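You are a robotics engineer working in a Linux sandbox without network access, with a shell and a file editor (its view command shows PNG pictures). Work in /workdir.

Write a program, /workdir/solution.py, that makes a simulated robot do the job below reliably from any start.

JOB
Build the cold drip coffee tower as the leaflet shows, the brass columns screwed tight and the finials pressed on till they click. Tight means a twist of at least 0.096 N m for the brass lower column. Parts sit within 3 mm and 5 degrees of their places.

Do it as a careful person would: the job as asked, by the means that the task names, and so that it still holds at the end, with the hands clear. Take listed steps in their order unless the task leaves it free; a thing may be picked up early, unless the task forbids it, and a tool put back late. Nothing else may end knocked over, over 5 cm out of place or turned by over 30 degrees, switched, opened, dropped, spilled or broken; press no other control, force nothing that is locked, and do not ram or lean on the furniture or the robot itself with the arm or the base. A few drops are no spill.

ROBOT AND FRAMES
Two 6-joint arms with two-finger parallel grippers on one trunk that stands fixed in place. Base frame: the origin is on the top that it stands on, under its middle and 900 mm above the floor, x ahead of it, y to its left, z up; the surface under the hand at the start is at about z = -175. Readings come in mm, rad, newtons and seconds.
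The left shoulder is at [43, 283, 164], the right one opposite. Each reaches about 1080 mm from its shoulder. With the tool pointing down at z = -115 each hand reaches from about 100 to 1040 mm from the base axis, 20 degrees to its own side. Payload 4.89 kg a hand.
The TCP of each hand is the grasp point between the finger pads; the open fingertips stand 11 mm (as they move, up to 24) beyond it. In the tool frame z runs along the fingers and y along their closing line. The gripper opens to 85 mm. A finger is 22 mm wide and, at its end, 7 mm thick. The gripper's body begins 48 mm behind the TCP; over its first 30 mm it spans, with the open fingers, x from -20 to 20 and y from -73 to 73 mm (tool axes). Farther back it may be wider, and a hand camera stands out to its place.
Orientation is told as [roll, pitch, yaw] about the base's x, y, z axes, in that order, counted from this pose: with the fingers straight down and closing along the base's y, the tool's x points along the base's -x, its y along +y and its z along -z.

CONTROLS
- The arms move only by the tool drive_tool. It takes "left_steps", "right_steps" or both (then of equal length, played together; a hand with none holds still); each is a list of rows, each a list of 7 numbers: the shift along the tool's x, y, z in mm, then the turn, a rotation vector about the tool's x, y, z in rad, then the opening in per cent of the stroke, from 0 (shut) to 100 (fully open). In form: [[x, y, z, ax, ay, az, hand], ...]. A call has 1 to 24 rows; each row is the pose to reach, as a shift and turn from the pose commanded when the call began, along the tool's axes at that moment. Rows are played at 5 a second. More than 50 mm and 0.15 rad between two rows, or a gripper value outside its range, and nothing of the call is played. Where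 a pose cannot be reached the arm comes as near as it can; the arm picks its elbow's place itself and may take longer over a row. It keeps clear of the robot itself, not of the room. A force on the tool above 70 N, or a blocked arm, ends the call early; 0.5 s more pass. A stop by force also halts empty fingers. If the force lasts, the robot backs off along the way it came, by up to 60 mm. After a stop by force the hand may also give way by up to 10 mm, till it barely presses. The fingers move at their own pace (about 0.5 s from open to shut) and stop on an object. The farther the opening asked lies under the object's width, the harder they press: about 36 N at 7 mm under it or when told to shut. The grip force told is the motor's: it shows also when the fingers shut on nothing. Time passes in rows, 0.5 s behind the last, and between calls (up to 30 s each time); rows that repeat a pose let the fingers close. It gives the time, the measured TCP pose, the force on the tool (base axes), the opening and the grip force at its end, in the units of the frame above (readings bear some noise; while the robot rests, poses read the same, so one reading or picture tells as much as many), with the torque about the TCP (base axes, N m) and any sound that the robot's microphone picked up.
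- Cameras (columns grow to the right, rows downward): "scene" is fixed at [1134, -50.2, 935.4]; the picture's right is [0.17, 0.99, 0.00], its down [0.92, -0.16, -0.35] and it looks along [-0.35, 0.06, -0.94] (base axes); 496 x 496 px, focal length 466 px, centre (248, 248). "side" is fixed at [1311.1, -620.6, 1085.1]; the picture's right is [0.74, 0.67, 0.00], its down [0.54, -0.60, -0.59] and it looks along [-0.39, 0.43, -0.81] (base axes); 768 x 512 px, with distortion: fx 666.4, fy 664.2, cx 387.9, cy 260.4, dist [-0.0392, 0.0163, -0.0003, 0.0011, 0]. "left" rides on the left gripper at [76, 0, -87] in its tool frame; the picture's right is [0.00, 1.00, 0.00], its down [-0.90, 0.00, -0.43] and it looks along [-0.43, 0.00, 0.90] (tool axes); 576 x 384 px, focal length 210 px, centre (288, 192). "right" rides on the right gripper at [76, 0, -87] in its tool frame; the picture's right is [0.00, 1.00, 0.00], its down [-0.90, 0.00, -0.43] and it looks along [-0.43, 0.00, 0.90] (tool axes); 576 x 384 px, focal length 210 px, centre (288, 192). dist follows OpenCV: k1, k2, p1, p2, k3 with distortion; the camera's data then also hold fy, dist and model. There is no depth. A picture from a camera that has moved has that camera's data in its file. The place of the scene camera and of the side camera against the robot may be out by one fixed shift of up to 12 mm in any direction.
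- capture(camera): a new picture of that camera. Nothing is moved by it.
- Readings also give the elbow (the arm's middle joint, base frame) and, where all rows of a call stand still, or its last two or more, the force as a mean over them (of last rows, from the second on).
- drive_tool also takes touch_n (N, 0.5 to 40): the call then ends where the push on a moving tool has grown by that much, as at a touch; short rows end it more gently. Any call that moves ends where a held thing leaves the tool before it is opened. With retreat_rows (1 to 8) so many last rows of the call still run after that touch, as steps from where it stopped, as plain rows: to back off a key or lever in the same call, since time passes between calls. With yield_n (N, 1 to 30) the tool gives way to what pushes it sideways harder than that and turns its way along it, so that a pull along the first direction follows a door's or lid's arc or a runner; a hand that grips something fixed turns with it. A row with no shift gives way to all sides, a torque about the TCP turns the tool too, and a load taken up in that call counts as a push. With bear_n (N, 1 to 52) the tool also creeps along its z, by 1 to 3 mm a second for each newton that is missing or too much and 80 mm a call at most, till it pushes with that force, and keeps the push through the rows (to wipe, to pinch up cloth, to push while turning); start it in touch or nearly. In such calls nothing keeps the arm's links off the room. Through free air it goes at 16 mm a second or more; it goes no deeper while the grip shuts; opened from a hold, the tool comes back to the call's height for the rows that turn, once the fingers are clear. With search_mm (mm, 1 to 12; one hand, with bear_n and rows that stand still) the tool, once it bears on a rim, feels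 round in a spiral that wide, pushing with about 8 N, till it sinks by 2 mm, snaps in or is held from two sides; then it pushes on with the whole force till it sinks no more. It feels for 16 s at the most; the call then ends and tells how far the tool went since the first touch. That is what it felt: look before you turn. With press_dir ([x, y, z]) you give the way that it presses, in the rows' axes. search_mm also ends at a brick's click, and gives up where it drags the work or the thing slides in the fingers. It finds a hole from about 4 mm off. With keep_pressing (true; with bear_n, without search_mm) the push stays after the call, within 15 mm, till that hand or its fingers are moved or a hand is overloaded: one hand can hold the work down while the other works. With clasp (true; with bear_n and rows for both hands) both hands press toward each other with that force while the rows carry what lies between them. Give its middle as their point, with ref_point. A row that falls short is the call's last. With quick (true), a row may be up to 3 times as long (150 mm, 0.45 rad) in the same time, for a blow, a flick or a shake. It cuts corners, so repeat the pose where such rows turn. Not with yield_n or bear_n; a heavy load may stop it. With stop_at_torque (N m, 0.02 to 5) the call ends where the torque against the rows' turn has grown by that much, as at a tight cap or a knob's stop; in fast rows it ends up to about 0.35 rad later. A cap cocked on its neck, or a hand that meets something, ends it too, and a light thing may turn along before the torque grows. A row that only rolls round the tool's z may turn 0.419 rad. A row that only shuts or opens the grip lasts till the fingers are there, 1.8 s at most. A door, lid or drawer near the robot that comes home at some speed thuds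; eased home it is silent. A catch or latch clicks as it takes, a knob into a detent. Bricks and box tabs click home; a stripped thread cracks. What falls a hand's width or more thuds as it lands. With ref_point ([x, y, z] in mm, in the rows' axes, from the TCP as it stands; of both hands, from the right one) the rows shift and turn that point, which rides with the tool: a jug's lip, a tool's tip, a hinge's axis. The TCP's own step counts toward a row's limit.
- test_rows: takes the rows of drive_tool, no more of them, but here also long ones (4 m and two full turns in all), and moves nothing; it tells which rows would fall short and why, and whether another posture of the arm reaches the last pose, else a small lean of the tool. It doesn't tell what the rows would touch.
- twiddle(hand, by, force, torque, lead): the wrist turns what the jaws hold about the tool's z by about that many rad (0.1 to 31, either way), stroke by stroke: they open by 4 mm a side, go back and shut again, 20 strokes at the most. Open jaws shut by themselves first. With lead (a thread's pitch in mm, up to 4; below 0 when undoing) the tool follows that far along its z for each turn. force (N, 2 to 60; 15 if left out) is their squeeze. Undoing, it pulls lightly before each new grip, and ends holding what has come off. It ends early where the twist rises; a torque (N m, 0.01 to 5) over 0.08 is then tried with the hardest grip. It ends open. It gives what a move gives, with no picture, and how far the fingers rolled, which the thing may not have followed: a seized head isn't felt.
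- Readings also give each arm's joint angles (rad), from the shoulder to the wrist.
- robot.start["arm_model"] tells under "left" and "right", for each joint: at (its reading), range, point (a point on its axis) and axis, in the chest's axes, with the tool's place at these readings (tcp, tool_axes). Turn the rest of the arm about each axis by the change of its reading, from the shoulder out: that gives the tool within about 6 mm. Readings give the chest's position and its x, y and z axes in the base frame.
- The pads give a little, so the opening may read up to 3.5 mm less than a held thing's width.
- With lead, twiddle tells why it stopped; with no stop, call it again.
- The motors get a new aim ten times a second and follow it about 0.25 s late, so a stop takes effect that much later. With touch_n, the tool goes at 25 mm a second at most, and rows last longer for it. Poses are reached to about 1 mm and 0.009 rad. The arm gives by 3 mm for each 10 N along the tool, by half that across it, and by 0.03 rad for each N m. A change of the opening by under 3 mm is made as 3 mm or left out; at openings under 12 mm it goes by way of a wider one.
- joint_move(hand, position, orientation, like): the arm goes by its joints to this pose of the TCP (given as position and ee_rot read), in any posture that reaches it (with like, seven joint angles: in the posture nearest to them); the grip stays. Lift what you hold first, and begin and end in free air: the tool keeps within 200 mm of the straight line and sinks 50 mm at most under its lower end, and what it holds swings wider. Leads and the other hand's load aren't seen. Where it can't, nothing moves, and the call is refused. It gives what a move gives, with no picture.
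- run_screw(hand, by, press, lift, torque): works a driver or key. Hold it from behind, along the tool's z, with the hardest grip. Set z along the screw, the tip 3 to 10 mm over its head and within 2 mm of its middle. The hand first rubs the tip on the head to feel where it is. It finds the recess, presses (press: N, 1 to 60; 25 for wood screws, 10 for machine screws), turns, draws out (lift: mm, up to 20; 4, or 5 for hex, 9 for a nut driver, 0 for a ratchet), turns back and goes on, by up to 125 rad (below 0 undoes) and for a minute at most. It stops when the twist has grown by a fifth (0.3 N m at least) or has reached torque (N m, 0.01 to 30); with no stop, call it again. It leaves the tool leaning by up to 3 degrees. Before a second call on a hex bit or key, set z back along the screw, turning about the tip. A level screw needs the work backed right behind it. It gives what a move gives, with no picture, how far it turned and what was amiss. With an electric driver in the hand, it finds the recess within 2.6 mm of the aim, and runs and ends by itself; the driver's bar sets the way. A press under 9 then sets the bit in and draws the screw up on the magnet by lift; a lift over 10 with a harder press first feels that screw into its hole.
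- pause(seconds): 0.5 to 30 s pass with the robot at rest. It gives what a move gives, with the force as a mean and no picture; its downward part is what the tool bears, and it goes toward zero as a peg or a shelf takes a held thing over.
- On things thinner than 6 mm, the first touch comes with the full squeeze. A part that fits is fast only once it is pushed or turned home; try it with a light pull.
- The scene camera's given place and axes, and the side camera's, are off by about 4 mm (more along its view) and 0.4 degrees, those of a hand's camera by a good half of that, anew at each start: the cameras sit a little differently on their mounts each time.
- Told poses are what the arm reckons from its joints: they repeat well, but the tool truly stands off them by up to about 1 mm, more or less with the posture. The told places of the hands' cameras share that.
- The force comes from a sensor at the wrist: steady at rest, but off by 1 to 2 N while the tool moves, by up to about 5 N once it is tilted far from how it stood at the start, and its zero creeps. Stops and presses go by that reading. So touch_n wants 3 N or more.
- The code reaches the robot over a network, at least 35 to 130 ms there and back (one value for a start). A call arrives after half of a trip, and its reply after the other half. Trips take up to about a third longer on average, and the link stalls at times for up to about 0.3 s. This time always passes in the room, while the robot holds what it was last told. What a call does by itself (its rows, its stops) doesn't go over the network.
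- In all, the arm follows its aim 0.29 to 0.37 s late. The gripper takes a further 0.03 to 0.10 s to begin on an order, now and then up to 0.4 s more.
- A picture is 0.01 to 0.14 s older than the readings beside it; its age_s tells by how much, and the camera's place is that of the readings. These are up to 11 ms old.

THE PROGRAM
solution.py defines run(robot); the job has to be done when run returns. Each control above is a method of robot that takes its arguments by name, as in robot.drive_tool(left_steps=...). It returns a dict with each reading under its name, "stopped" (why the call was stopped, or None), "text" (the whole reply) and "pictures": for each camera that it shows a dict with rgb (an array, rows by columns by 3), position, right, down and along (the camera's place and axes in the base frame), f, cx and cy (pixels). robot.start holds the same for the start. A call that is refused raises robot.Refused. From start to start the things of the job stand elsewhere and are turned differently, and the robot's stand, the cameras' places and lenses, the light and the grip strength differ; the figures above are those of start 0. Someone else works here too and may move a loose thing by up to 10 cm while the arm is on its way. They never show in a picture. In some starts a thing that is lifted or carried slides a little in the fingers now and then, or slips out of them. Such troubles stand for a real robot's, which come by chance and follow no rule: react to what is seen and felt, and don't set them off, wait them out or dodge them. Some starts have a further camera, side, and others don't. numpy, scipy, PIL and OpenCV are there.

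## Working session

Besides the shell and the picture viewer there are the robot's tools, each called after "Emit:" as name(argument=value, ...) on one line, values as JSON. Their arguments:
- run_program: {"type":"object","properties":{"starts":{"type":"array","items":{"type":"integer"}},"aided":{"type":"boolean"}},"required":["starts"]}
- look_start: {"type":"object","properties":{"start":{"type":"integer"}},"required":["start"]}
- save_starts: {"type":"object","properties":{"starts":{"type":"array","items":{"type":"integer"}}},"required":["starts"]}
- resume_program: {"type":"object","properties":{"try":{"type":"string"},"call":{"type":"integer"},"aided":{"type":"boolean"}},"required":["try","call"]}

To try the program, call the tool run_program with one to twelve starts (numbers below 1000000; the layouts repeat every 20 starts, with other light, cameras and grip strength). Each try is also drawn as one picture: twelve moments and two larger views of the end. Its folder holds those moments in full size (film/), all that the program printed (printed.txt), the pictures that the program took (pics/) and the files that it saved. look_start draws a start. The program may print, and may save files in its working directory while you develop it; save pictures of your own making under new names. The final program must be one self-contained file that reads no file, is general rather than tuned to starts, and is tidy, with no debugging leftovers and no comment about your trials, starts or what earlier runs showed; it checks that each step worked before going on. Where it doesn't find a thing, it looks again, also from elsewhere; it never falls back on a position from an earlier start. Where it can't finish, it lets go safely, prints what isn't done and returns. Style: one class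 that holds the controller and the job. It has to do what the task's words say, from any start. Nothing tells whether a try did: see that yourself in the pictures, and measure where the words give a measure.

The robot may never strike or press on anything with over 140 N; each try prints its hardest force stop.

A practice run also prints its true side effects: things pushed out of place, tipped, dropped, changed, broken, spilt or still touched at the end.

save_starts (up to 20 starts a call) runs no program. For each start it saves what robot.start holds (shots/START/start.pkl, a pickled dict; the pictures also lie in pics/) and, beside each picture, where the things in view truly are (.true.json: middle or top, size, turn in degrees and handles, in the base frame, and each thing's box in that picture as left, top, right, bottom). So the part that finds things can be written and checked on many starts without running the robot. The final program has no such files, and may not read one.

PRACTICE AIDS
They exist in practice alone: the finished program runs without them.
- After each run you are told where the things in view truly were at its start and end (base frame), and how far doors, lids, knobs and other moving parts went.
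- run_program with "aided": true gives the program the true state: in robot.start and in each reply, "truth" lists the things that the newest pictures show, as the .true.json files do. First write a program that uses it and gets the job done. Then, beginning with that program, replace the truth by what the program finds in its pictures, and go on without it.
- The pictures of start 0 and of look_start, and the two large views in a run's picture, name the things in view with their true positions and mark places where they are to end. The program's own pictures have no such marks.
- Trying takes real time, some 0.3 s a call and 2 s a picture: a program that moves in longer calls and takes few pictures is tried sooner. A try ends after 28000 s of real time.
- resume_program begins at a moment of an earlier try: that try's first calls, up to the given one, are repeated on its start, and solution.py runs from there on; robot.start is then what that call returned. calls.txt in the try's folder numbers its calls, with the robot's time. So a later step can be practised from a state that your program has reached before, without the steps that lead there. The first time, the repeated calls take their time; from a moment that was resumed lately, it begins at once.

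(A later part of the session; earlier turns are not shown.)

Emit:
run_program(starts=[248,249,250,251,252,253,254,255,256,257,258,259])

```text
start 248: the program ran to its end; ended at 882 s after 385 calls; force stops 0; side effects: none; picture: runs/043_start248/film.png
truly, at the start (base frame, mm): coffee tower base middle [672.0, -100.0, -159.0], turned -54.0 degrees; small coffee carafe middle [621.0, 285.0, -138.0], turned 92.0 degrees; carafe funnel middle [754.0, -483.0, -161.0], turned 92.0 degrees; black upper column middle [679.0, -481.0, -122.0], turned 92.0 degrees; black upper column middle [676.0, -396.0, -122.0], turned 92.0 degrees; black upper column middle [672.0, -311.0, -122.0], turned 92.0 degrees; walnut tower shelf middle [641.0, 146.0, -155.0], turned 92.0 degrees; walnut tower shelf middle [781.0, 261.0, -155.0], turned 92.0 degrees; amber grounds cup middle [696.0, 288.0, -141.0], turned 92.0 degrees; white filter disc middle [824.0, -475.0, -155.0], turned 92.0 degrees; steel drip spreader middle [821.0, -390.0, -159.0], turned 92.0 degrees; blue water chamber middle [772.0, 121.0, -136.0], turned 92.0 degrees; red drip valve middle [845.0, 124.0, -149.0], turned 92.0 degrees; walnut chamber lid middle [817.0, -305.0, -158.0], turned 92.0 degrees; brass lower column middle [609.0, -484.0, -113.0], turned 92.0 degrees; brass lower column middle [606.0, -399.0, -113.0], turned 92.0 degrees
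truly, at the end (base frame, mm): coffee tower base middle [672.0, -101.0, -159.0], turned -54.0 degrees; small coffee carafe middle [671.0, -102.0, -122.0], turned 71.0 degrees; carafe funnel middle [672.0, -101.0, -88.0], turned 120.0 degrees; black upper column middle [678.0, -161.0, -3.0], turned 98.0 degrees; black upper column middle [617.0, -77.0, -3.0], turned 93.0 degrees; black upper column middle [720.0, -66.0, -3.0], turned 93.0 degrees; walnut tower shelf middle [659.0, -95.0, -56.0], turned 66.0 degrees; walnut tower shelf middle [658.0, -95.0, 32.0], turned 66.0 degrees; amber grounds cup middle [673.0, -101.0, -36.0], turned 91.0 degrees; white filter disc middle [672.0, -101.0, -32.0], turned 93.0 degrees; steel drip spreader middle [672.0, -101.0, -1.0], turned 93.0 degrees; blue water chamber middle [672.0, -101.0, 57.0], turned 90.0 degrees; red drip valve middle [673.0, -101.0, 62.0], turned 92.0 degrees; walnut chamber lid middle [672.0, -102.0, 99.0], turned 93.0 degrees; brass lower column middle [678.0, -161.0, -97.0], turned 98.0 degrees; brass lower column middle [617.0, -77.0, -97.0], turned 98.0 degrees
The tower is built.

start 249: the program ran to its end; ended at 908 s after 384 calls; force stops 0; side effects: none; picture: runs/043_start249/film.png
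truly, at the start (base frame, mm): coffee tower base middle [708.0, -86.0, -159.0], turned -97.0 degrees; small coffee carafe middle [636.0, 275.0, -138.0], turned 95.0 degrees; carafe funnel middle [745.0, -451.0, -161.0], turned 100.0 degrees; black upper column middle [675.0, -475.0, -122.0], turned 90.0 degrees; black upper column middle [675.0, -390.0, -122.0], turned 90.0 degrees; black upper column middle [675.0, -305.0, -122.0], turned 90.0 degrees; walnut tower shelf middle [663.0, 137.0, -155.0], turned 95.0 degrees; walnut tower shelf middle [798.0, 259.0, -155.0], turned 95.0 degrees; amber grounds cup middle [710.0, 282.0, -141.0], turned 95.0 degrees; white filter disc middle [820.0, -475.0, -155.0], turned 90.0 degrees; steel drip spreader middle [820.0, -390.0, -159.0], turned 90.0 degrees; blue water chamber middle [795.0, 119.0, -136.0], turned 95.0 degrees; red drip valve middle [868.0, 125.0, -149.0], turned 95.0 degrees; walnut chamber lid middle [820.0, -305.0, -158.0], turned 90.0 degrees; brass lower column middle [605.0, -475.0, -113.0], turned 90.0 degrees; brass lower column middle [605.0, -390.0, -113.0], turned 90.0 degrees
truly, at the end (base frame, mm): coffee tower base middle [708.0, -86.0, -159.0], turned -97.0 degrees; small coffee carafe middle [708.0, -87.0, -122.0], turned 85.0 degrees; carafe funnel middle [708.0, -86.0, -88.0], turned 107.0 degrees; black upper column middle [672.0, -134.0, -3.0], turned 100.0 degrees; black upper column middle [685.0, -31.0, -3.0], turned 110.0 degrees; black upper column middle [768.0, -94.0, -3.0], turned 90.0 degrees; walnut tower shelf middle [700.0, -99.0, -56.0], turned 143.0 degrees; walnut tower shelf middle [700.0, -99.0, 32.0], turned 143.0 degrees; amber grounds cup middle [710.0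, -87.0, -36.0], turned 94.0 degrees; white filter disc middle [709.0, -87.0, -32.0], turned 90.0 degrees; steel drip spreader middle [709.0, -87.0, -1.0], turned 90.0 degrees; blue water chamber middle [709.0, -87.0, 57.0], turned 94.0 degrees; red drip valve middle [709.0, -87.0, 62.0], turned 101.0 degrees; walnut chamber lid middle [709.0, -86.0, 99.0], turned 90.0 degrees; brass lower column middle [672.0, -134.0, -97.0], turned 95.0 degrees; brass lower column middle [685.0, -31.0, -97.0], turned 97.0 degrees
The tower is built.

start 250: the program ran to its end; ended at 958 s after 403 calls; force stops 0; side effects: none; picture: runs/043_start250/film.png
truly, at the start (base frame, mm): coffee tower base middle [713.0, -51.0, -159.0], turned 41.0 degrees; small coffee carafe middle [623.0, 324.0, -138.0], turned 93.0 degrees; carafe funnel middle [750.0, -430.0, -161.0], turned 90.0 degrees; black upper column middle [675.0, -425.0, -122.0], turned 90.0 degrees; black upper column middle [675.0, -340.0, -122.0], turned 90.0 degrees; black upper column middle [675.0, -255.0, -122.0], turned 90.0 degrees; walnut tower shelf middle [645.0, 185.0, -155.0], turned 93.0 degrees; walnut tower shelf middle [784.0, 302.0, -155.0], turned 93.0 degrees; amber grounds cup middle [698.0, 328.0, -141.0], turned 93.0 degrees; white filter disc middle [820.0, -425.0, -155.0], turned 90.0 degrees; steel drip spreader middle [820.0, -340.0, -159.0], turned 90.0 degrees; blue water chamber middle [776.0, 161.0, -136.0], turned 93.0 degrees; red drip valve middle [849.0, 164.0, -149.0], turned 93.0 degrees; walnut chamber lid middle [820.0, -255.0, -158.0], turned 90.0 degrees; brass lower column middle [605.0, -425.0, -113.0], turned 90.0 degrees; brass lower column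 middle [605.0, -340.0, -113.0], turned 90.0 degrees
truly, at the end (base frame, mm): coffee tower base middle [713.0, -52.0, -159.0], turned 41.0 degrees; small coffee carafe middle [713.0, -52.0, -122.0], turned 102.0 degrees; carafe funnel middle [714.0, -52.0, -88.0], turned 68.0 degrees; black upper column middle [772.0, -40.0, -3.0], turned 90.0 degrees; black upper column middle [694.0, -108.0, -3.0], turned 75.0 degrees; black upper column middle [674.0, -6.0, -3.0], turned 75.0 degrees; walnut tower shelf middle [709.0, -66.0, -56.0], turned 161.0 degrees; walnut tower shelf middle [708.0, -65.0, 32.0], turned 160.0 degrees; amber grounds cup middle [714.0, -51.0, -36.0], turned 92.0 degrees; white filter disc middle [714.0, -52.0, -32.0], turned 90.0 degrees; steel drip spreader middle [714.0, -52.0, -1.0], turned 90.0 degrees; blue water chamber middle [714.0, -51.0, 57.0], turned 92.0 degrees; red drip valve middle [714.0, -52.0, 62.0], turned 93.0 degrees; walnut chamber lid middle [714.0, -52.0, 99.0], turned 90.0 degrees; brass lower column middle [772.0, -40.0, -97.0], turned 103.0 degrees; brass lower column middle [694.0, -108.0, -97.0], turned 95.0 degrees
The tower is built.

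start 251: the program ran to its end; ended at 940 s after 406 calls; force stops 0; side effects: none; picture: runs/043_start251/film.png
truly, at the start (base frame, mm): coffee tower base middle [775.0, -89.0, -159.0], turned 112.0 degrees; small coffee carafe middle [618.0, 281.0, -138.0], turned 86.0 degrees; carafe funnel middle [725.0, -457.0, -161.0], turned 95.0 degrees; black upper column middle [675.0, -475.0, -122.0], turned 90.0 degrees; black upper column middle [675.0, -390.0, -122.0], turned 90.0 degrees; black upper column middle [675.0, -305.0, -122.0], turned 90.0 degrees; walnut tower shelf middle [623.0, 140.0, -155.0], turned 86.0 degrees; walnut tower shelf middle [775.0, 241.0, -155.0], turned 86.0 degrees; amber grounds cup middle [692.0, 276.0, -141.0], turned 86.0 degrees; white filter disc middle [820.0, -475.0, -155.0], turned 90.0 degrees; steel drip spreader middle [820.0, -390.0, -159.0], turned 90.0 degrees; blue water chamber middle [751.0, 102.0, -136.0], turned 86.0 degrees; red drip valve middle [824.0, 97.0, -149.0], turned 86.0 degrees; walnut chamber lid middle [820.0, -305.0, -158.0], turned 90.0 degrees; brass lower column middle [605.0, -475.0, -113.0], turned 90.0 degrees; brass lower column middle [605.0, -390.0, -113.0], turned 90.0 degrees
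truly, at the end (base frame, mm): coffee tower base middle [775.0, -89.0, -159.0], turned 112.0 degrees; small coffee carafe middle [776.0, -90.0, -122.0], turned 109.0 degrees; carafe funnel middle [775.0, -90.0, -88.0], turned 72.0 degrees; black upper column middle [784.0, -30.0, -3.0], turned 85.0 degrees; black upper column middle [822.0, -127.0, -3.0], turned 99.0 degrees; black upper column middle [719.0, -112.0, -3.0], turned 90.0 degrees; walnut tower shelf middle [761.0, -94.0, -56.0], turned 112.0 degrees; walnut tower shelf middle [761.0, -95.0, 32.0], turned 111.0 degrees; amber grounds cup middle [776.0, -89.0, -36.0], turned 87.0 degrees; white filter disc middle [775.0, -89.0, -32.0], turned 90.0 degrees; steel drip spreader middle [775.0, -90.0, -1.0], turned 90.0 degrees; blue water chamber middle [776.0, -89.0, 57.0], turned 87.0 degrees; red drip valve middle [776.0, -89.0, 62.0], turned 78.0 degrees; walnut chamber lid middle [776.0, -89.0, 99.0], turned 90.0 degrees; brass lower column middle [784.0, -30.0, -97.0], turned 95.0 degrees; brass lower column middle [822.0, -127.0, -97.0], turned 86.0 degrees
The tower is built.

start 252: the program ran to its end; ended at 67 s after 25 calls; force stops 0; side effects: none; picture: runs/043_start252/film.png
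truly, at the start (base frame, mm): coffee tower base middle [713.0, -73.0, -159.0], turned -157.0 degrees; small coffee carafe middle [627.0, 335.0, -138.0], turned 80.0 degrees; carafe funnel middle [744.0, -378.0, -161.0], turned 11.0 degrees; black upper column middle [675.0, -425.0, -122.0], turned 90.0 degrees; black upper column middle [675.0, -340.0, -122.0], turned 90.0 degrees; black upper column middle [675.0, -255.0, -122.0], turned 90.0 degrees; walnut tower shelf middle [617.0, 195.0, -155.0], turned 80.0 degrees; walnut tower shelf middle [779.0, 277.0, -155.0], turned 80.0 degrees; amber grounds cup middle [701.0, 322.0, -141.0], turned 80.0 degrees; white filter disc middle [820.0, -425.0, -155.0], turned 90.0 degrees; steel drip spreader middle [820.0, -340.0, -159.0], turned 90.0 degrees; blue water chamber middle [739.0, 142.0, -136.0], turned 80.0 degrees; red drip valve middle [811.0, 129.0, -149.0], turned 80.0 degrees; walnut chamber lid middle [820.0, -255.0, -158.0], turned 90.0 degrees; brass lower column middle [605.0, -425.0, -113.0], turned 90.0 degrees; brass lower column middle [605.0, -340.0, -113.0], turned 90.0 degrees
truly, at the end (base frame, mm): coffee tower base middle [713.0, -73.0, -159.0], turned -157.0 degrees; small coffee carafe middle [627.0, 335.0, -138.0], turned 80.0 degrees; carafe funnel middle [744.0, -378.0, -161.0], turned 11.0 degrees; black upper column middle [675.0, -425.0, -122.0], turned 90.0 degrees; black upper column middle [675.0, -340.0, -122.0], turned 90.0 degrees; black upper column middle [675.0, -255.0, -122.0], turned 90.0 degrees; walnut tower shelf middle [617.0, 195.0, -155.0], turned 80.0 degrees; walnut tower shelf middle [779.0, 277.0, -155.0], turned 80.0 degrees; amber grounds cup middle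 [701.0, 322.0, -141.0], turned 80.0 degrees; white filter disc middle [820.0, -425.0, -155.0], turned 90.0 degrees; steel drip spreader middle [820.0, -340.0, -159.0], turned 90.0 degrees; blue water chamber middle [739.0, 142.0, -136.0], turned 80.0 degrees; red drip valve middle [811.0, 129.0, -149.0], turned 80.0 degrees; walnut chamber lid middle [820.0, -255.0, -158.0], turned 90.0 degrees; brass lower column middle [605.0, -425.0, -113.0], turned 90.0 degrees; brass lower column middle [605.0, -340.0, -113.0], turned 90.0 degrees
Stopped: the base is not to be seen. Not fitted: brass column, brass column, brass column, carafe, funnel, shelf, cup, filter, spreader, black column, black column, black column, shelf, finial, finial, finial, chamber, valve, lid

start 253: the program ran to its end; ended at 946 s after 314 calls; force stops 0; side effects: none; picture: runs/043_start253/film.png
truly, at the start (base frame, mm): coffee tower base middle [768.0, -15.0, -159.0], turned -166.0 degrees; small coffee carafe middle [636.0, 390.0, -138.0], turned 85.0 degrees; carafe funnel middle [750.0, -380.0, -161.0], turned 90.0 degrees; black upper column middle [675.0, -375.0, -122.0], turned 90.0 degrees; black upper column middle [675.0, -290.0, -122.0], turned 90.0 degrees; black upper column middle [675.0, -205.0, -122.0], turned 90.0 degrees; walnut tower shelf middle [639.0, 249.0, -155.0], turned 85.0 degrees; walnut tower shelf middle [792.0, 346.0, -155.0], turned 85.0 degrees; amber grounds cup middle [710.0, 384.0, -141.0], turned 85.0 degrees; white filter disc middle [820.0, -375.0, -155.0], turned 90.0 degrees; steel drip spreader middle [820.0, -290.0, -159.0], turned 90.0 degrees; blue water chamber middle [766.0, 208.0, -136.0], turned 85.0 degrees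; red drip valve middle [839.0, 202.0, -149.0], turned 85.0 degrees; walnut chamber lid middle [820.0, -205.0, -158.0], turned 90.0 degrees; brass lower column middle [605.0, -375.0, -113.0], turned 90.0 degrees; brass lower column middle [605.0, -290.0, -113.0], turned 90.0 degrees
truly, at the end (base frame, mm): coffee tower base middle [769.0, -15.0, -159.0], turned -165.0 degrees; small coffee carafe middle [768.0, -15.0, -122.0], turned 59.0 degrees; carafe funnel middle [769.0, -15.0, -88.0], turned 137.0 degrees; black upper column middle [711.0, 0.0, -3.0], turned 90.0 degrees; black upper column middle [811.0, 27.0, -3.0], turned 100.0 degrees; black upper column middle [784.0, -73.0, -3.0], turned 105.0 degrees; walnut tower shelf middle [753.0, -11.0, -56.0], turned 75.0 degrees; walnut tower shelf middle [805.0, 232.0, -121.0], turned -24.0 degrees; amber grounds cup middle [769.0, -15.0, -36.0], turned 88.0 degrees; white filter disc middle [769.0, -15.0, -32.0], turned 85.0 degrees; steel drip spreader middle [768.0, -16.0, -1.0], turned 91.0 degrees; blue water chamber middle [761.0, 207.0, -134.0], turned 84.0 degrees; red drip valve middle [839.0, 202.0, -149.0], turned 85.0 degrees; walnut chamber lid middle [820.0, -205.0, -158.0], turned 90.0 degrees; brass lower column middle [711.0, 0.0, -97.0], turned 96.0 degrees; brass lower column middle [811.0, 27.0, -97.0], turned 96.0 degrees
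Stopped: a part lies beyond the reach of the left hand. Not fitted: shelf, finial, finial, finial, chamber, valve, lid

start 254: the program ran to its end; ended at 868 s after 384 calls; force stops 0; side effects: none; picture: runs/043_start254/film.png
truly, at the start (base frame, mm): coffee tower base middle [665.0, 1.0, -159.0], turned 44.0 degrees; small coffee carafe middle [645.0, 391.0, -138.0], turned 86.0 degrees; carafe funnel middle [743.0, -308.0, -161.0], turned -84.0 degrees; black upper column middle [675.0, -375.0, -122.0], turned 90.0 degrees; black upper column middle [675.0, -290.0, -122.0], turned 90.0 degrees; black upper column middle [675.0, -205.0, -122.0], turned 90.0 degrees; walnut tower shelf middle [649.0, 250.0, -155.0], turned 86.0 degrees; walnut tower shelf middle [802.0, 349.0, -155.0], turned 86.0 degrees; amber grounds cup middle [719.0, 386.0, -141.0], turned 86.0 degrees; white filter disc middle [820.0, -375.0, -155.0], turned 90.0 degrees; steel drip spreader middle [820.0, -290.0, -159.0], turned 90.0 degrees; blue water chamber middle [776.0, 211.0, -136.0], turned 86.0 degrees; red drip valve middle [849.0, 205.0, -149.0], turned 86.0 degrees; walnut chamber lid middle [820.0, -205.0, -158.0], turned 90.0 degrees; brass lower column middle [605.0, -375.0, -113.0], turned 90.0 degrees; brass lower column middle [605.0, -290.0, -113.0], turned 90.0 degrees
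truly, at the end (base frame, mm): coffee tower base middle [665.0, 0.0, -159.0], turned 44.0 degrees; small coffee carafe middle [665.0, 0.0, -122.0], turned 96.0 degrees; carafe funnel middle [665.0, 0.0, -88.0], turned -23.0 degrees; black upper column middle [723.0, 15.0, -3.0], turned 90.0 degrees; black upper column middle [649.0, -58.0, -3.0], turned 75.0 degrees; black upper column middle [623.0, 43.0, -3.0], turned 84.0 degrees; walnut tower shelf middle [655.0, 11.0, -56.0], turned 44.0 degrees; walnut tower shelf middle [655.0, 12.0, 32.0], turned 44.0 degrees; amber grounds cup middle [666.0, 0.0, -36.0], turned 87.0 degrees; white filter disc middle [666.0, 0.0, -32.0], turned 90.0 degrees; steel drip spreader middle [665.0, 0.0, -1.0], turned 90.0 degrees; blue water chamber middle [665.0, 1.0, 57.0], turned 86.0 degrees; red drip valve middle [665.0, 0.0, 62.0], turned 85.0 degrees; walnut chamber lid middle [665.0, 0.0, 99.0], turned 90.0 degrees; brass lower column middle [723.0, 15.0, -97.0], turned 94.0 degrees; brass lower column middle [649.0, -57.0, -97.0], turned 95.0 degrees
The tower is built.

start 255: the program ran to its end; ended at 1229 s after 473 calls; force stops 0; side effects: none; picture: runs/043_start255/film.png
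truly, at the start (base frame, mm): coffee tower base middle [700.0, -113.0, -159.0], turned 71.0 degrees; small coffee carafe middle [632.0, 272.0, -138.0], turned 90.0 degrees; carafe funnel middle [750.0, -480.0, -161.0], turned 90.0 degrees; black upper column middle [675.0, -475.0, -122.0], turned 90.0 degrees; black upper column middle [675.0, -390.0, -122.0], turned 90.0 degrees; black upper column middle [675.0, -305.0, -122.0], turned 90.0 degrees; walnut tower shelf middle [646.0, 132.0, -155.0], turned 90.0 degrees; walnut tower shelf middle [792.0, 241.0, -155.0], turned 90.0 degrees; amber grounds cup middle [707.0, 272.0, -141.0], turned 90.0 degrees; white filter disc middle [820.0, -475.0, -155.0], turned 90.0 degrees; steel drip spreader middle [820.0, -390.0, -159.0], turned 90.0 degrees; blue water chamber middle [776.0, 101.0, -136.0], turned 90.0 degrees; red drip valve middle [849.0, 101.0, -149.0], turned 90.0 degrees; walnut chamber lid middle [820.0, -305.0, -158.0], turned 90.0 degrees; brass lower column middle [605.0, -475.0, -113.0], turned 90.0 degrees; brass lower column middle [605.0, -390.0, -113.0], turned 90.0 degrees
truly, at the end (base frame, mm): coffee tower base middle [699.0, -114.0, -159.0], turned 71.0 degrees; small coffee carafe middle [699.0, -114.0, -122.0], turned 75.0 degrees; carafe funnel middle [700.0, -114.0, -88.0], turned -170.0 degrees; black upper column middle [745.0, -74.0, -3.0], turned 95.0 degrees; black upper column middle [711.0, -173.0, -3.0], turned 100.0 degrees; black upper column middle [643.0, -94.0, -3.0], turned 89.0 degrees; walnut tower shelf middle [685.0, -109.0, -56.0], turned 71.0 degrees; walnut tower shelf middle [685.0, -109.0, 32.0], turned 71.0 degrees; amber grounds cup middle [700.0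, -114.0, -36.0], turned 150.0 degrees; white filter disc middle [700.0, -114.0, -32.0], turned 89.0 degrees; steel drip spreader middle [699.0, -113.0, -1.0], turned 90.0 degrees; blue water chamber middle [700.0, -114.0, 57.0], turned 90.0 degrees; red drip valve middle [701.0, -114.0, 62.0], turned 90.0 degrees; walnut chamber lid middle [701.0, -114.0, 99.0], turned 90.0 degrees; brass lower column middle [745.0, -74.0, -97.0], turned 96.0 degrees; brass lower column middle [711.0, -172.0, -97.0], turned 96.0 degrees
The tower is built.

start 256: the program ran to its end; ended at 938 s after 396 calls; force stops 0; side effects: none; picture: runs/043_start256/film.png
truly, at the start (base frame, mm): coffee tower base middle [669.0, -132.0, -159.0], turned -167.0 degrees; small coffee carafe middle [613.0, 295.0, -138.0], turned 87.0 degrees; carafe funnel middle [750.0, -505.0, -161.0], turned 62.0 degrees; black upper column middle [675.0, -475.0, -122.0], turned 90.0 degrees; black upper column middle [675.0, -390.0, -122.0], turned 90.0 degrees; black upper column middle [675.0, -305.0, -122.0], turned 90.0 degrees; walnut tower shelf middle [620.0, 154.0, -155.0], turned 87.0 degrees; walnut tower shelf middle [771.0, 256.0, -155.0], turned 87.0 degrees; amber grounds cup middle [688.0, 291.0, -141.0], turned 87.0 degrees; white filter disc middle [820.0, -475.0, -155.0], turned 90.0 degrees; steel drip spreader middle [820.0, -390.0, -159.0], turned 90.0 degrees; blue water chamber middle [749.0, 117.0, -136.0], turned 87.0 degrees; red drip valve middle [822.0, 114.0, -149.0], turned 87.0 degrees; walnut chamber lid middle [820.0, -305.0, -158.0], turned 90.0 degrees; brass lower column middle [605.0, -475.0, -113.0], turned 90.0 degrees; brass lower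 column middle [605.0, -390.0, -113.0], turned 90.0 degrees
truly, at the end (base frame, mm): coffee tower base middle [669.0, -133.0, -159.0], turned -168.0 degrees; small coffee carafe middle [669.0, -134.0, -122.0], turned 73.0 degrees; carafe funnel middle [670.0, -133.0, -88.0], turned 154.0 degrees; black upper column middle [612.0, -115.0, -3.0], turned 91.0 degrees; black upper column middle [713.0, -92.0, -3.0], turned 95.0 degrees; black upper column middle [682.0, -192.0, -3.0], turned 100.0 degrees; walnut tower shelf middle [654.0, -128.0, -56.0], turned 72.0 degrees; walnut tower shelf middle [655.0, -129.0, 32.0], turned 73.0 degrees; amber grounds cup middle [670.0, -133.0, -36.0], turned 89.0 degrees; white filter disc middle [670.0, -133.0, -32.0], turned 90.0 degrees; steel drip spreader middle [670.0, -133.0, -1.0], turned 90.0 degrees; blue water chamber middle [671.0, -133.0, 57.0], turned 88.0 degrees; red drip valve middle [671.0, -133.0, 62.0], turned 86.0 degrees; walnut chamber lid middle [670.0, -133.0, 99.0], turned 89.0 degrees; brass lower column middle [612.0, -115.0, -97.0], turned 96.0 degrees; brass lower column middle [713.0, -92.0, -97.0], turned 98.0 degrees
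The tower is built.

start 257: the program ran to its end; ended at 864 s after 392 calls; force stops 0; side effects: none; picture: runs/043_start257/film.png
truly, at the start (base frame, mm): coffee tower base middle [770.0, -23.0, -159.0], turned -59.0 degrees; small coffee carafe middle [623.0, 334.0, -138.0], turned 88.0 degrees; carafe funnel middle [750.0, -430.0, -161.0], turned 90.0 degrees; black upper column middle [675.0, -425.0, -122.0], turned 90.0 degrees; black upper column middle [675.0, -340.0, -122.0], turned 90.0 degrees; black upper column middle [675.0, -255.0, -122.0], turned 90.0 degrees; walnut tower shelf middle [632.0, 194.0, -155.0], turned 88.0 degrees; walnut tower shelf middle [781.0, 298.0, -155.0], turned 88.0 degrees; amber grounds cup middle [698.0, 332.0, -141.0], turned 88.0 degrees; white filter disc middle [820.0, -425.0, -155.0], turned 90.0 degrees; steel drip spreader middle [820.0, -340.0, -159.0], turned 90.0 degrees; blue water chamber middle [761.0, 159.0, -136.0], turned 88.0 degrees; red drip valve middle [834.0, 156.0, -149.0], turned 88.0 degrees; walnut chamber lid middle [820.0, -255.0, -158.0], turned 90.0 degrees; brass lower column middle [605.0, -425.0, -113.0], turned 90.0 degrees; brass lower column middle [605.0, -340.0, -113.0], turned 90.0 degrees
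truly, at the end (base frame, mm): coffee tower base middle [770.0, -24.0, -159.0], turned -60.0 degrees; small coffee carafe middle [769.0, -26.0, -122.0], turned 119.0 degrees; carafe funnel middle [769.0, -25.0, -88.0], turned 106.0 degrees; black upper column middle [770.0, -84.0, -3.0], turned 89.0 degrees; black upper column middle [717.0, 6.0, -3.0], turned 89.0 degrees; black upper column middle [821.0, 6.0, -3.0], turned 91.0 degrees; walnut tower shelf middle [756.0, -17.0, -56.0], turned 60.0 degrees; walnut tower shelf middle [756.0, -16.0, 32.0], turned 60.0 degrees; amber grounds cup middle [768.0, -25.0, -36.0], turned 94.0 degrees; white filter disc middle [768.0, -26.0, -32.0], turned 94.0 degrees; steel drip spreader middle [769.0, -26.0, -1.0], turned 91.0 degrees; blue water chamber middle [769.0, -24.0, 57.0], turned 89.0 degrees; red drip valve middle [770.0, -24.0, 62.0], turned 88.0 degrees; walnut chamber lid middle [769.0, -25.0, 99.0], turned 90.0 degrees; brass lower column middle [770.0, -84.0, -97.0], turned 97.0 degrees; brass lower column middle [718.0, 6.0, -97.0], turned 95.0 degrees
The tower is built.

start 258: the program ran to its end; ended at 936 s after 403 calls; force stops 0; side effects: none; picture: runs/043_start258/film.png
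truly, at the start (base frame, mm): coffee tower base middle [758.0, -55.0, -159.0], turned 37.0 degrees; small coffee carafe middle [627.0, 328.0, -138.0], turned 87.0 degrees; carafe funnel middle [750.0, -430.0, -161.0], turned 90.0 degrees; black upper column middle [675.0, -425.0, -122.0], turned 90.0 degrees; black upper column middle [675.0, -340.0, -122.0], turned 90.0 degrees; black upper column middle [675.0, -255.0, -122.0], turned 90.0 degrees; walnut tower shelf middle [634.0, 188.0, -155.0], turned 87.0 degrees; walnut tower shelf middle [785.0, 290.0, -155.0], turned 87.0 degrees; amber grounds cup middle [702.0, 324.0, -141.0], turned 87.0 degrees; white filter disc middle [820.0, -425.0, -155.0], turned 90.0 degrees; steel drip spreader middle [820.0, -340.0, -159.0], turned 90.0 degrees; blue water chamber middle [763.0, 151.0, -136.0], turned 87.0 degrees; red drip valve middle [835.0, 147.0, -149.0], turned 87.0 degrees; walnut chamber lid middle [820.0, -255.0, -158.0], turned 90.0 degrees; brass lower column middle [605.0, -425.0, -113.0], turned 90.0 degrees; brass lower column middle [605.0, -340.0, -113.0], turned 90.0 degrees
truly, at the end (base frame, mm): coffee tower base middle [757.0, -56.0, -159.0], turned 36.0 degrees; small coffee carafe middle [757.0, -55.0, -122.0], turned 92.0 degrees; carafe funnel middle [756.0, -56.0, -88.0], turned 141.0 degrees; black upper column middle [817.0, -50.0, -3.0], turned 89.0 degrees; black upper column middle [733.0, -111.0, -3.0], turned 75.0 degrees; black upper column middle [722.0, -7.0, -3.0], turned 70.0 degrees; walnut tower shelf middle [749.0, -44.0, -56.0], turned 36.0 degrees; walnut tower shelf middle [748.0, -43.0, 32.0], turned 36.0 degrees; amber grounds cup middle [758.0, -55.0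, -36.0], turned 89.0 degrees; white filter disc middle [757.0, -55.0, -32.0], turned 90.0 degrees; steel drip spreader middle [757.0, -56.0, -1.0], turned 90.0 degrees; blue water chamber middle [758.0, -56.0, 57.0], turned 88.0 degrees; red drip valve middle [759.0, -56.0, 62.0], turned 87.0 degrees; walnut chamber lid middle [757.0, -56.0, 99.0], turned 90.0 degrees; brass lower column middle [817.0, -50.0, -97.0], turned 94.0 degrees; brass lower column middle [733.0, -111.0, -97.0], turned 95.0 degrees
The tower is built.

start 259: the program ran to its end; ended at 881 s after 400 calls; force stops 0; side effects: none; picture: runs/043_start259/film.png
truly, at the start (base frame, mm): coffee tower base middle [769.0, -95.0, -159.0], turned 89.0 degrees; small coffee carafe middle [632.0, 344.0, -138.0], turned 86.0 degrees; carafe funnel middle [727.0, -426.0, -161.0], turned -87.0 degrees; black upper column middle [675.0, -425.0, -122.0], turned 90.0 degrees; black upper column middle [675.0, -340.0, -122.0], turned 90.0 degrees; black upper column middle [675.0, -255.0, -122.0], turned 90.0 degrees; walnut tower shelf middle [637.0, 203.0, -155.0], turned 86.0 degrees; walnut tower shelf middle [789.0, 303.0, -155.0], turned 86.0 degrees; amber grounds cup middle [707.0, 339.0, -141.0], turned 86.0 degrees; white filter disc middle [820.0, -425.0, -155.0], turned 90.0 degrees; steel drip spreader middle [820.0, -340.0, -159.0], turned 90.0 degrees; blue water chamber middle [765.0, 165.0, -136.0], turned 86.0 degrees; red drip valve middle [838.0, 160.0, -149.0], turned 86.0 degrees; walnut chamber lid middle [820.0, -255.0, -158.0], turned 90.0 degrees; brass lower column middle [605.0, -425.0, -113.0], turned 90.0 degrees; brass lower column middle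 [605.0, -340.0, -113.0], turned 90.0 degrees
truly, at the end (base frame, mm): coffee tower base middle [769.0, -95.0, -159.0], turned 89.0 degrees; small coffee carafe middle [769.0, -95.0, -122.0], turned 87.0 degrees; carafe funnel middle [769.0, -95.0, -88.0], turned -127.0 degrees; black upper column middle [800.0, -44.0, -3.0], turned 109.0 degrees; black upper column middle [798.0, -148.0, -3.0], turned 65.0 degrees; black upper column middle [709.0, -94.0, -3.0], turned 90.0 degrees; walnut tower shelf middle [754.0, -94.0, -56.0], turned 89.0 degrees; walnut tower shelf middle [754.0, -95.0, 32.0], turned 89.0 degrees; amber grounds cup middle [770.0, -95.0, -36.0], turned 88.0 degrees; white filter disc middle [770.0, -95.0, -32.0], turned 90.0 degrees; steel drip spreader middle [769.0, -95.0, -1.0], turned 90.0 degrees; blue water chamber middle [770.0, -95.0, 57.0], turned 87.0 degrees; red drip valve middle [770.0, -95.0, 62.0], turned 85.0 degrees; walnut chamber lid middle [770.0, -96.0, 99.0], turned 90.0 degrees; brass lower column middle [800.0, -44.0, -97.0], turned 97.0 degrees; brass lower column middle [798.0, -147.0, -97.0], turned 97.0 degrees
The tower is built.
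```

```bash
cd /workdir; ls; ls dev; wc -l solution.py dev/p*.py; ls runs | tail -20
```

```text
dev
ex1.py
ex2.py
ex3.py
ex4.py
geo.py
lib0.py
pics
rect.py
runs
shots
solution.py
start0
v
view.py
base.pkl
devfoot.py
dims.py
dims2.py
dims3.py
fin.py
mk.sh
mock.py
off.py
p1_old.txt
p1_shapes.py
p1_shapes_v013.txt
p1_v010.txt
p1_v012.txt
p1_v014.txt
p1_v017.txt
p1_v032.txt
p2_v010.txt
p2_v012.txt
p2_v014.txt
p2_v017.txt
p2_v032.txt
p2_vision.py
p2_vision_v013.txt
p3_old.txt
p3_robot.py
p3_robot_v013.txt
p3_v010.txt
p3_v012.txt
p3_v014.txt
p3_v017.txt
p3_v032.txt
scen.txt
sec.sh
t2.py
t3.py
t4.py
t5.py
t_cal.py
t_cal2.py
t_cent.py
t_detect.py
t_held.py
t_tray.py
t_tray2.py
  1684 solution.py
   506 dev/p1_shapes.py
   351 dev/p2_vision.py
   851 dev/p3_robot.py
  3392 total
035_start246
036_start246
037_start246
038_start246
039_start246
040_start246
041_start246
042_start246
043_start248
043_start249
043_start250
043_start251
043_start252
043_start253
043_start254
043_start255
043_start256
043_start257
043_start258
043_start259
```

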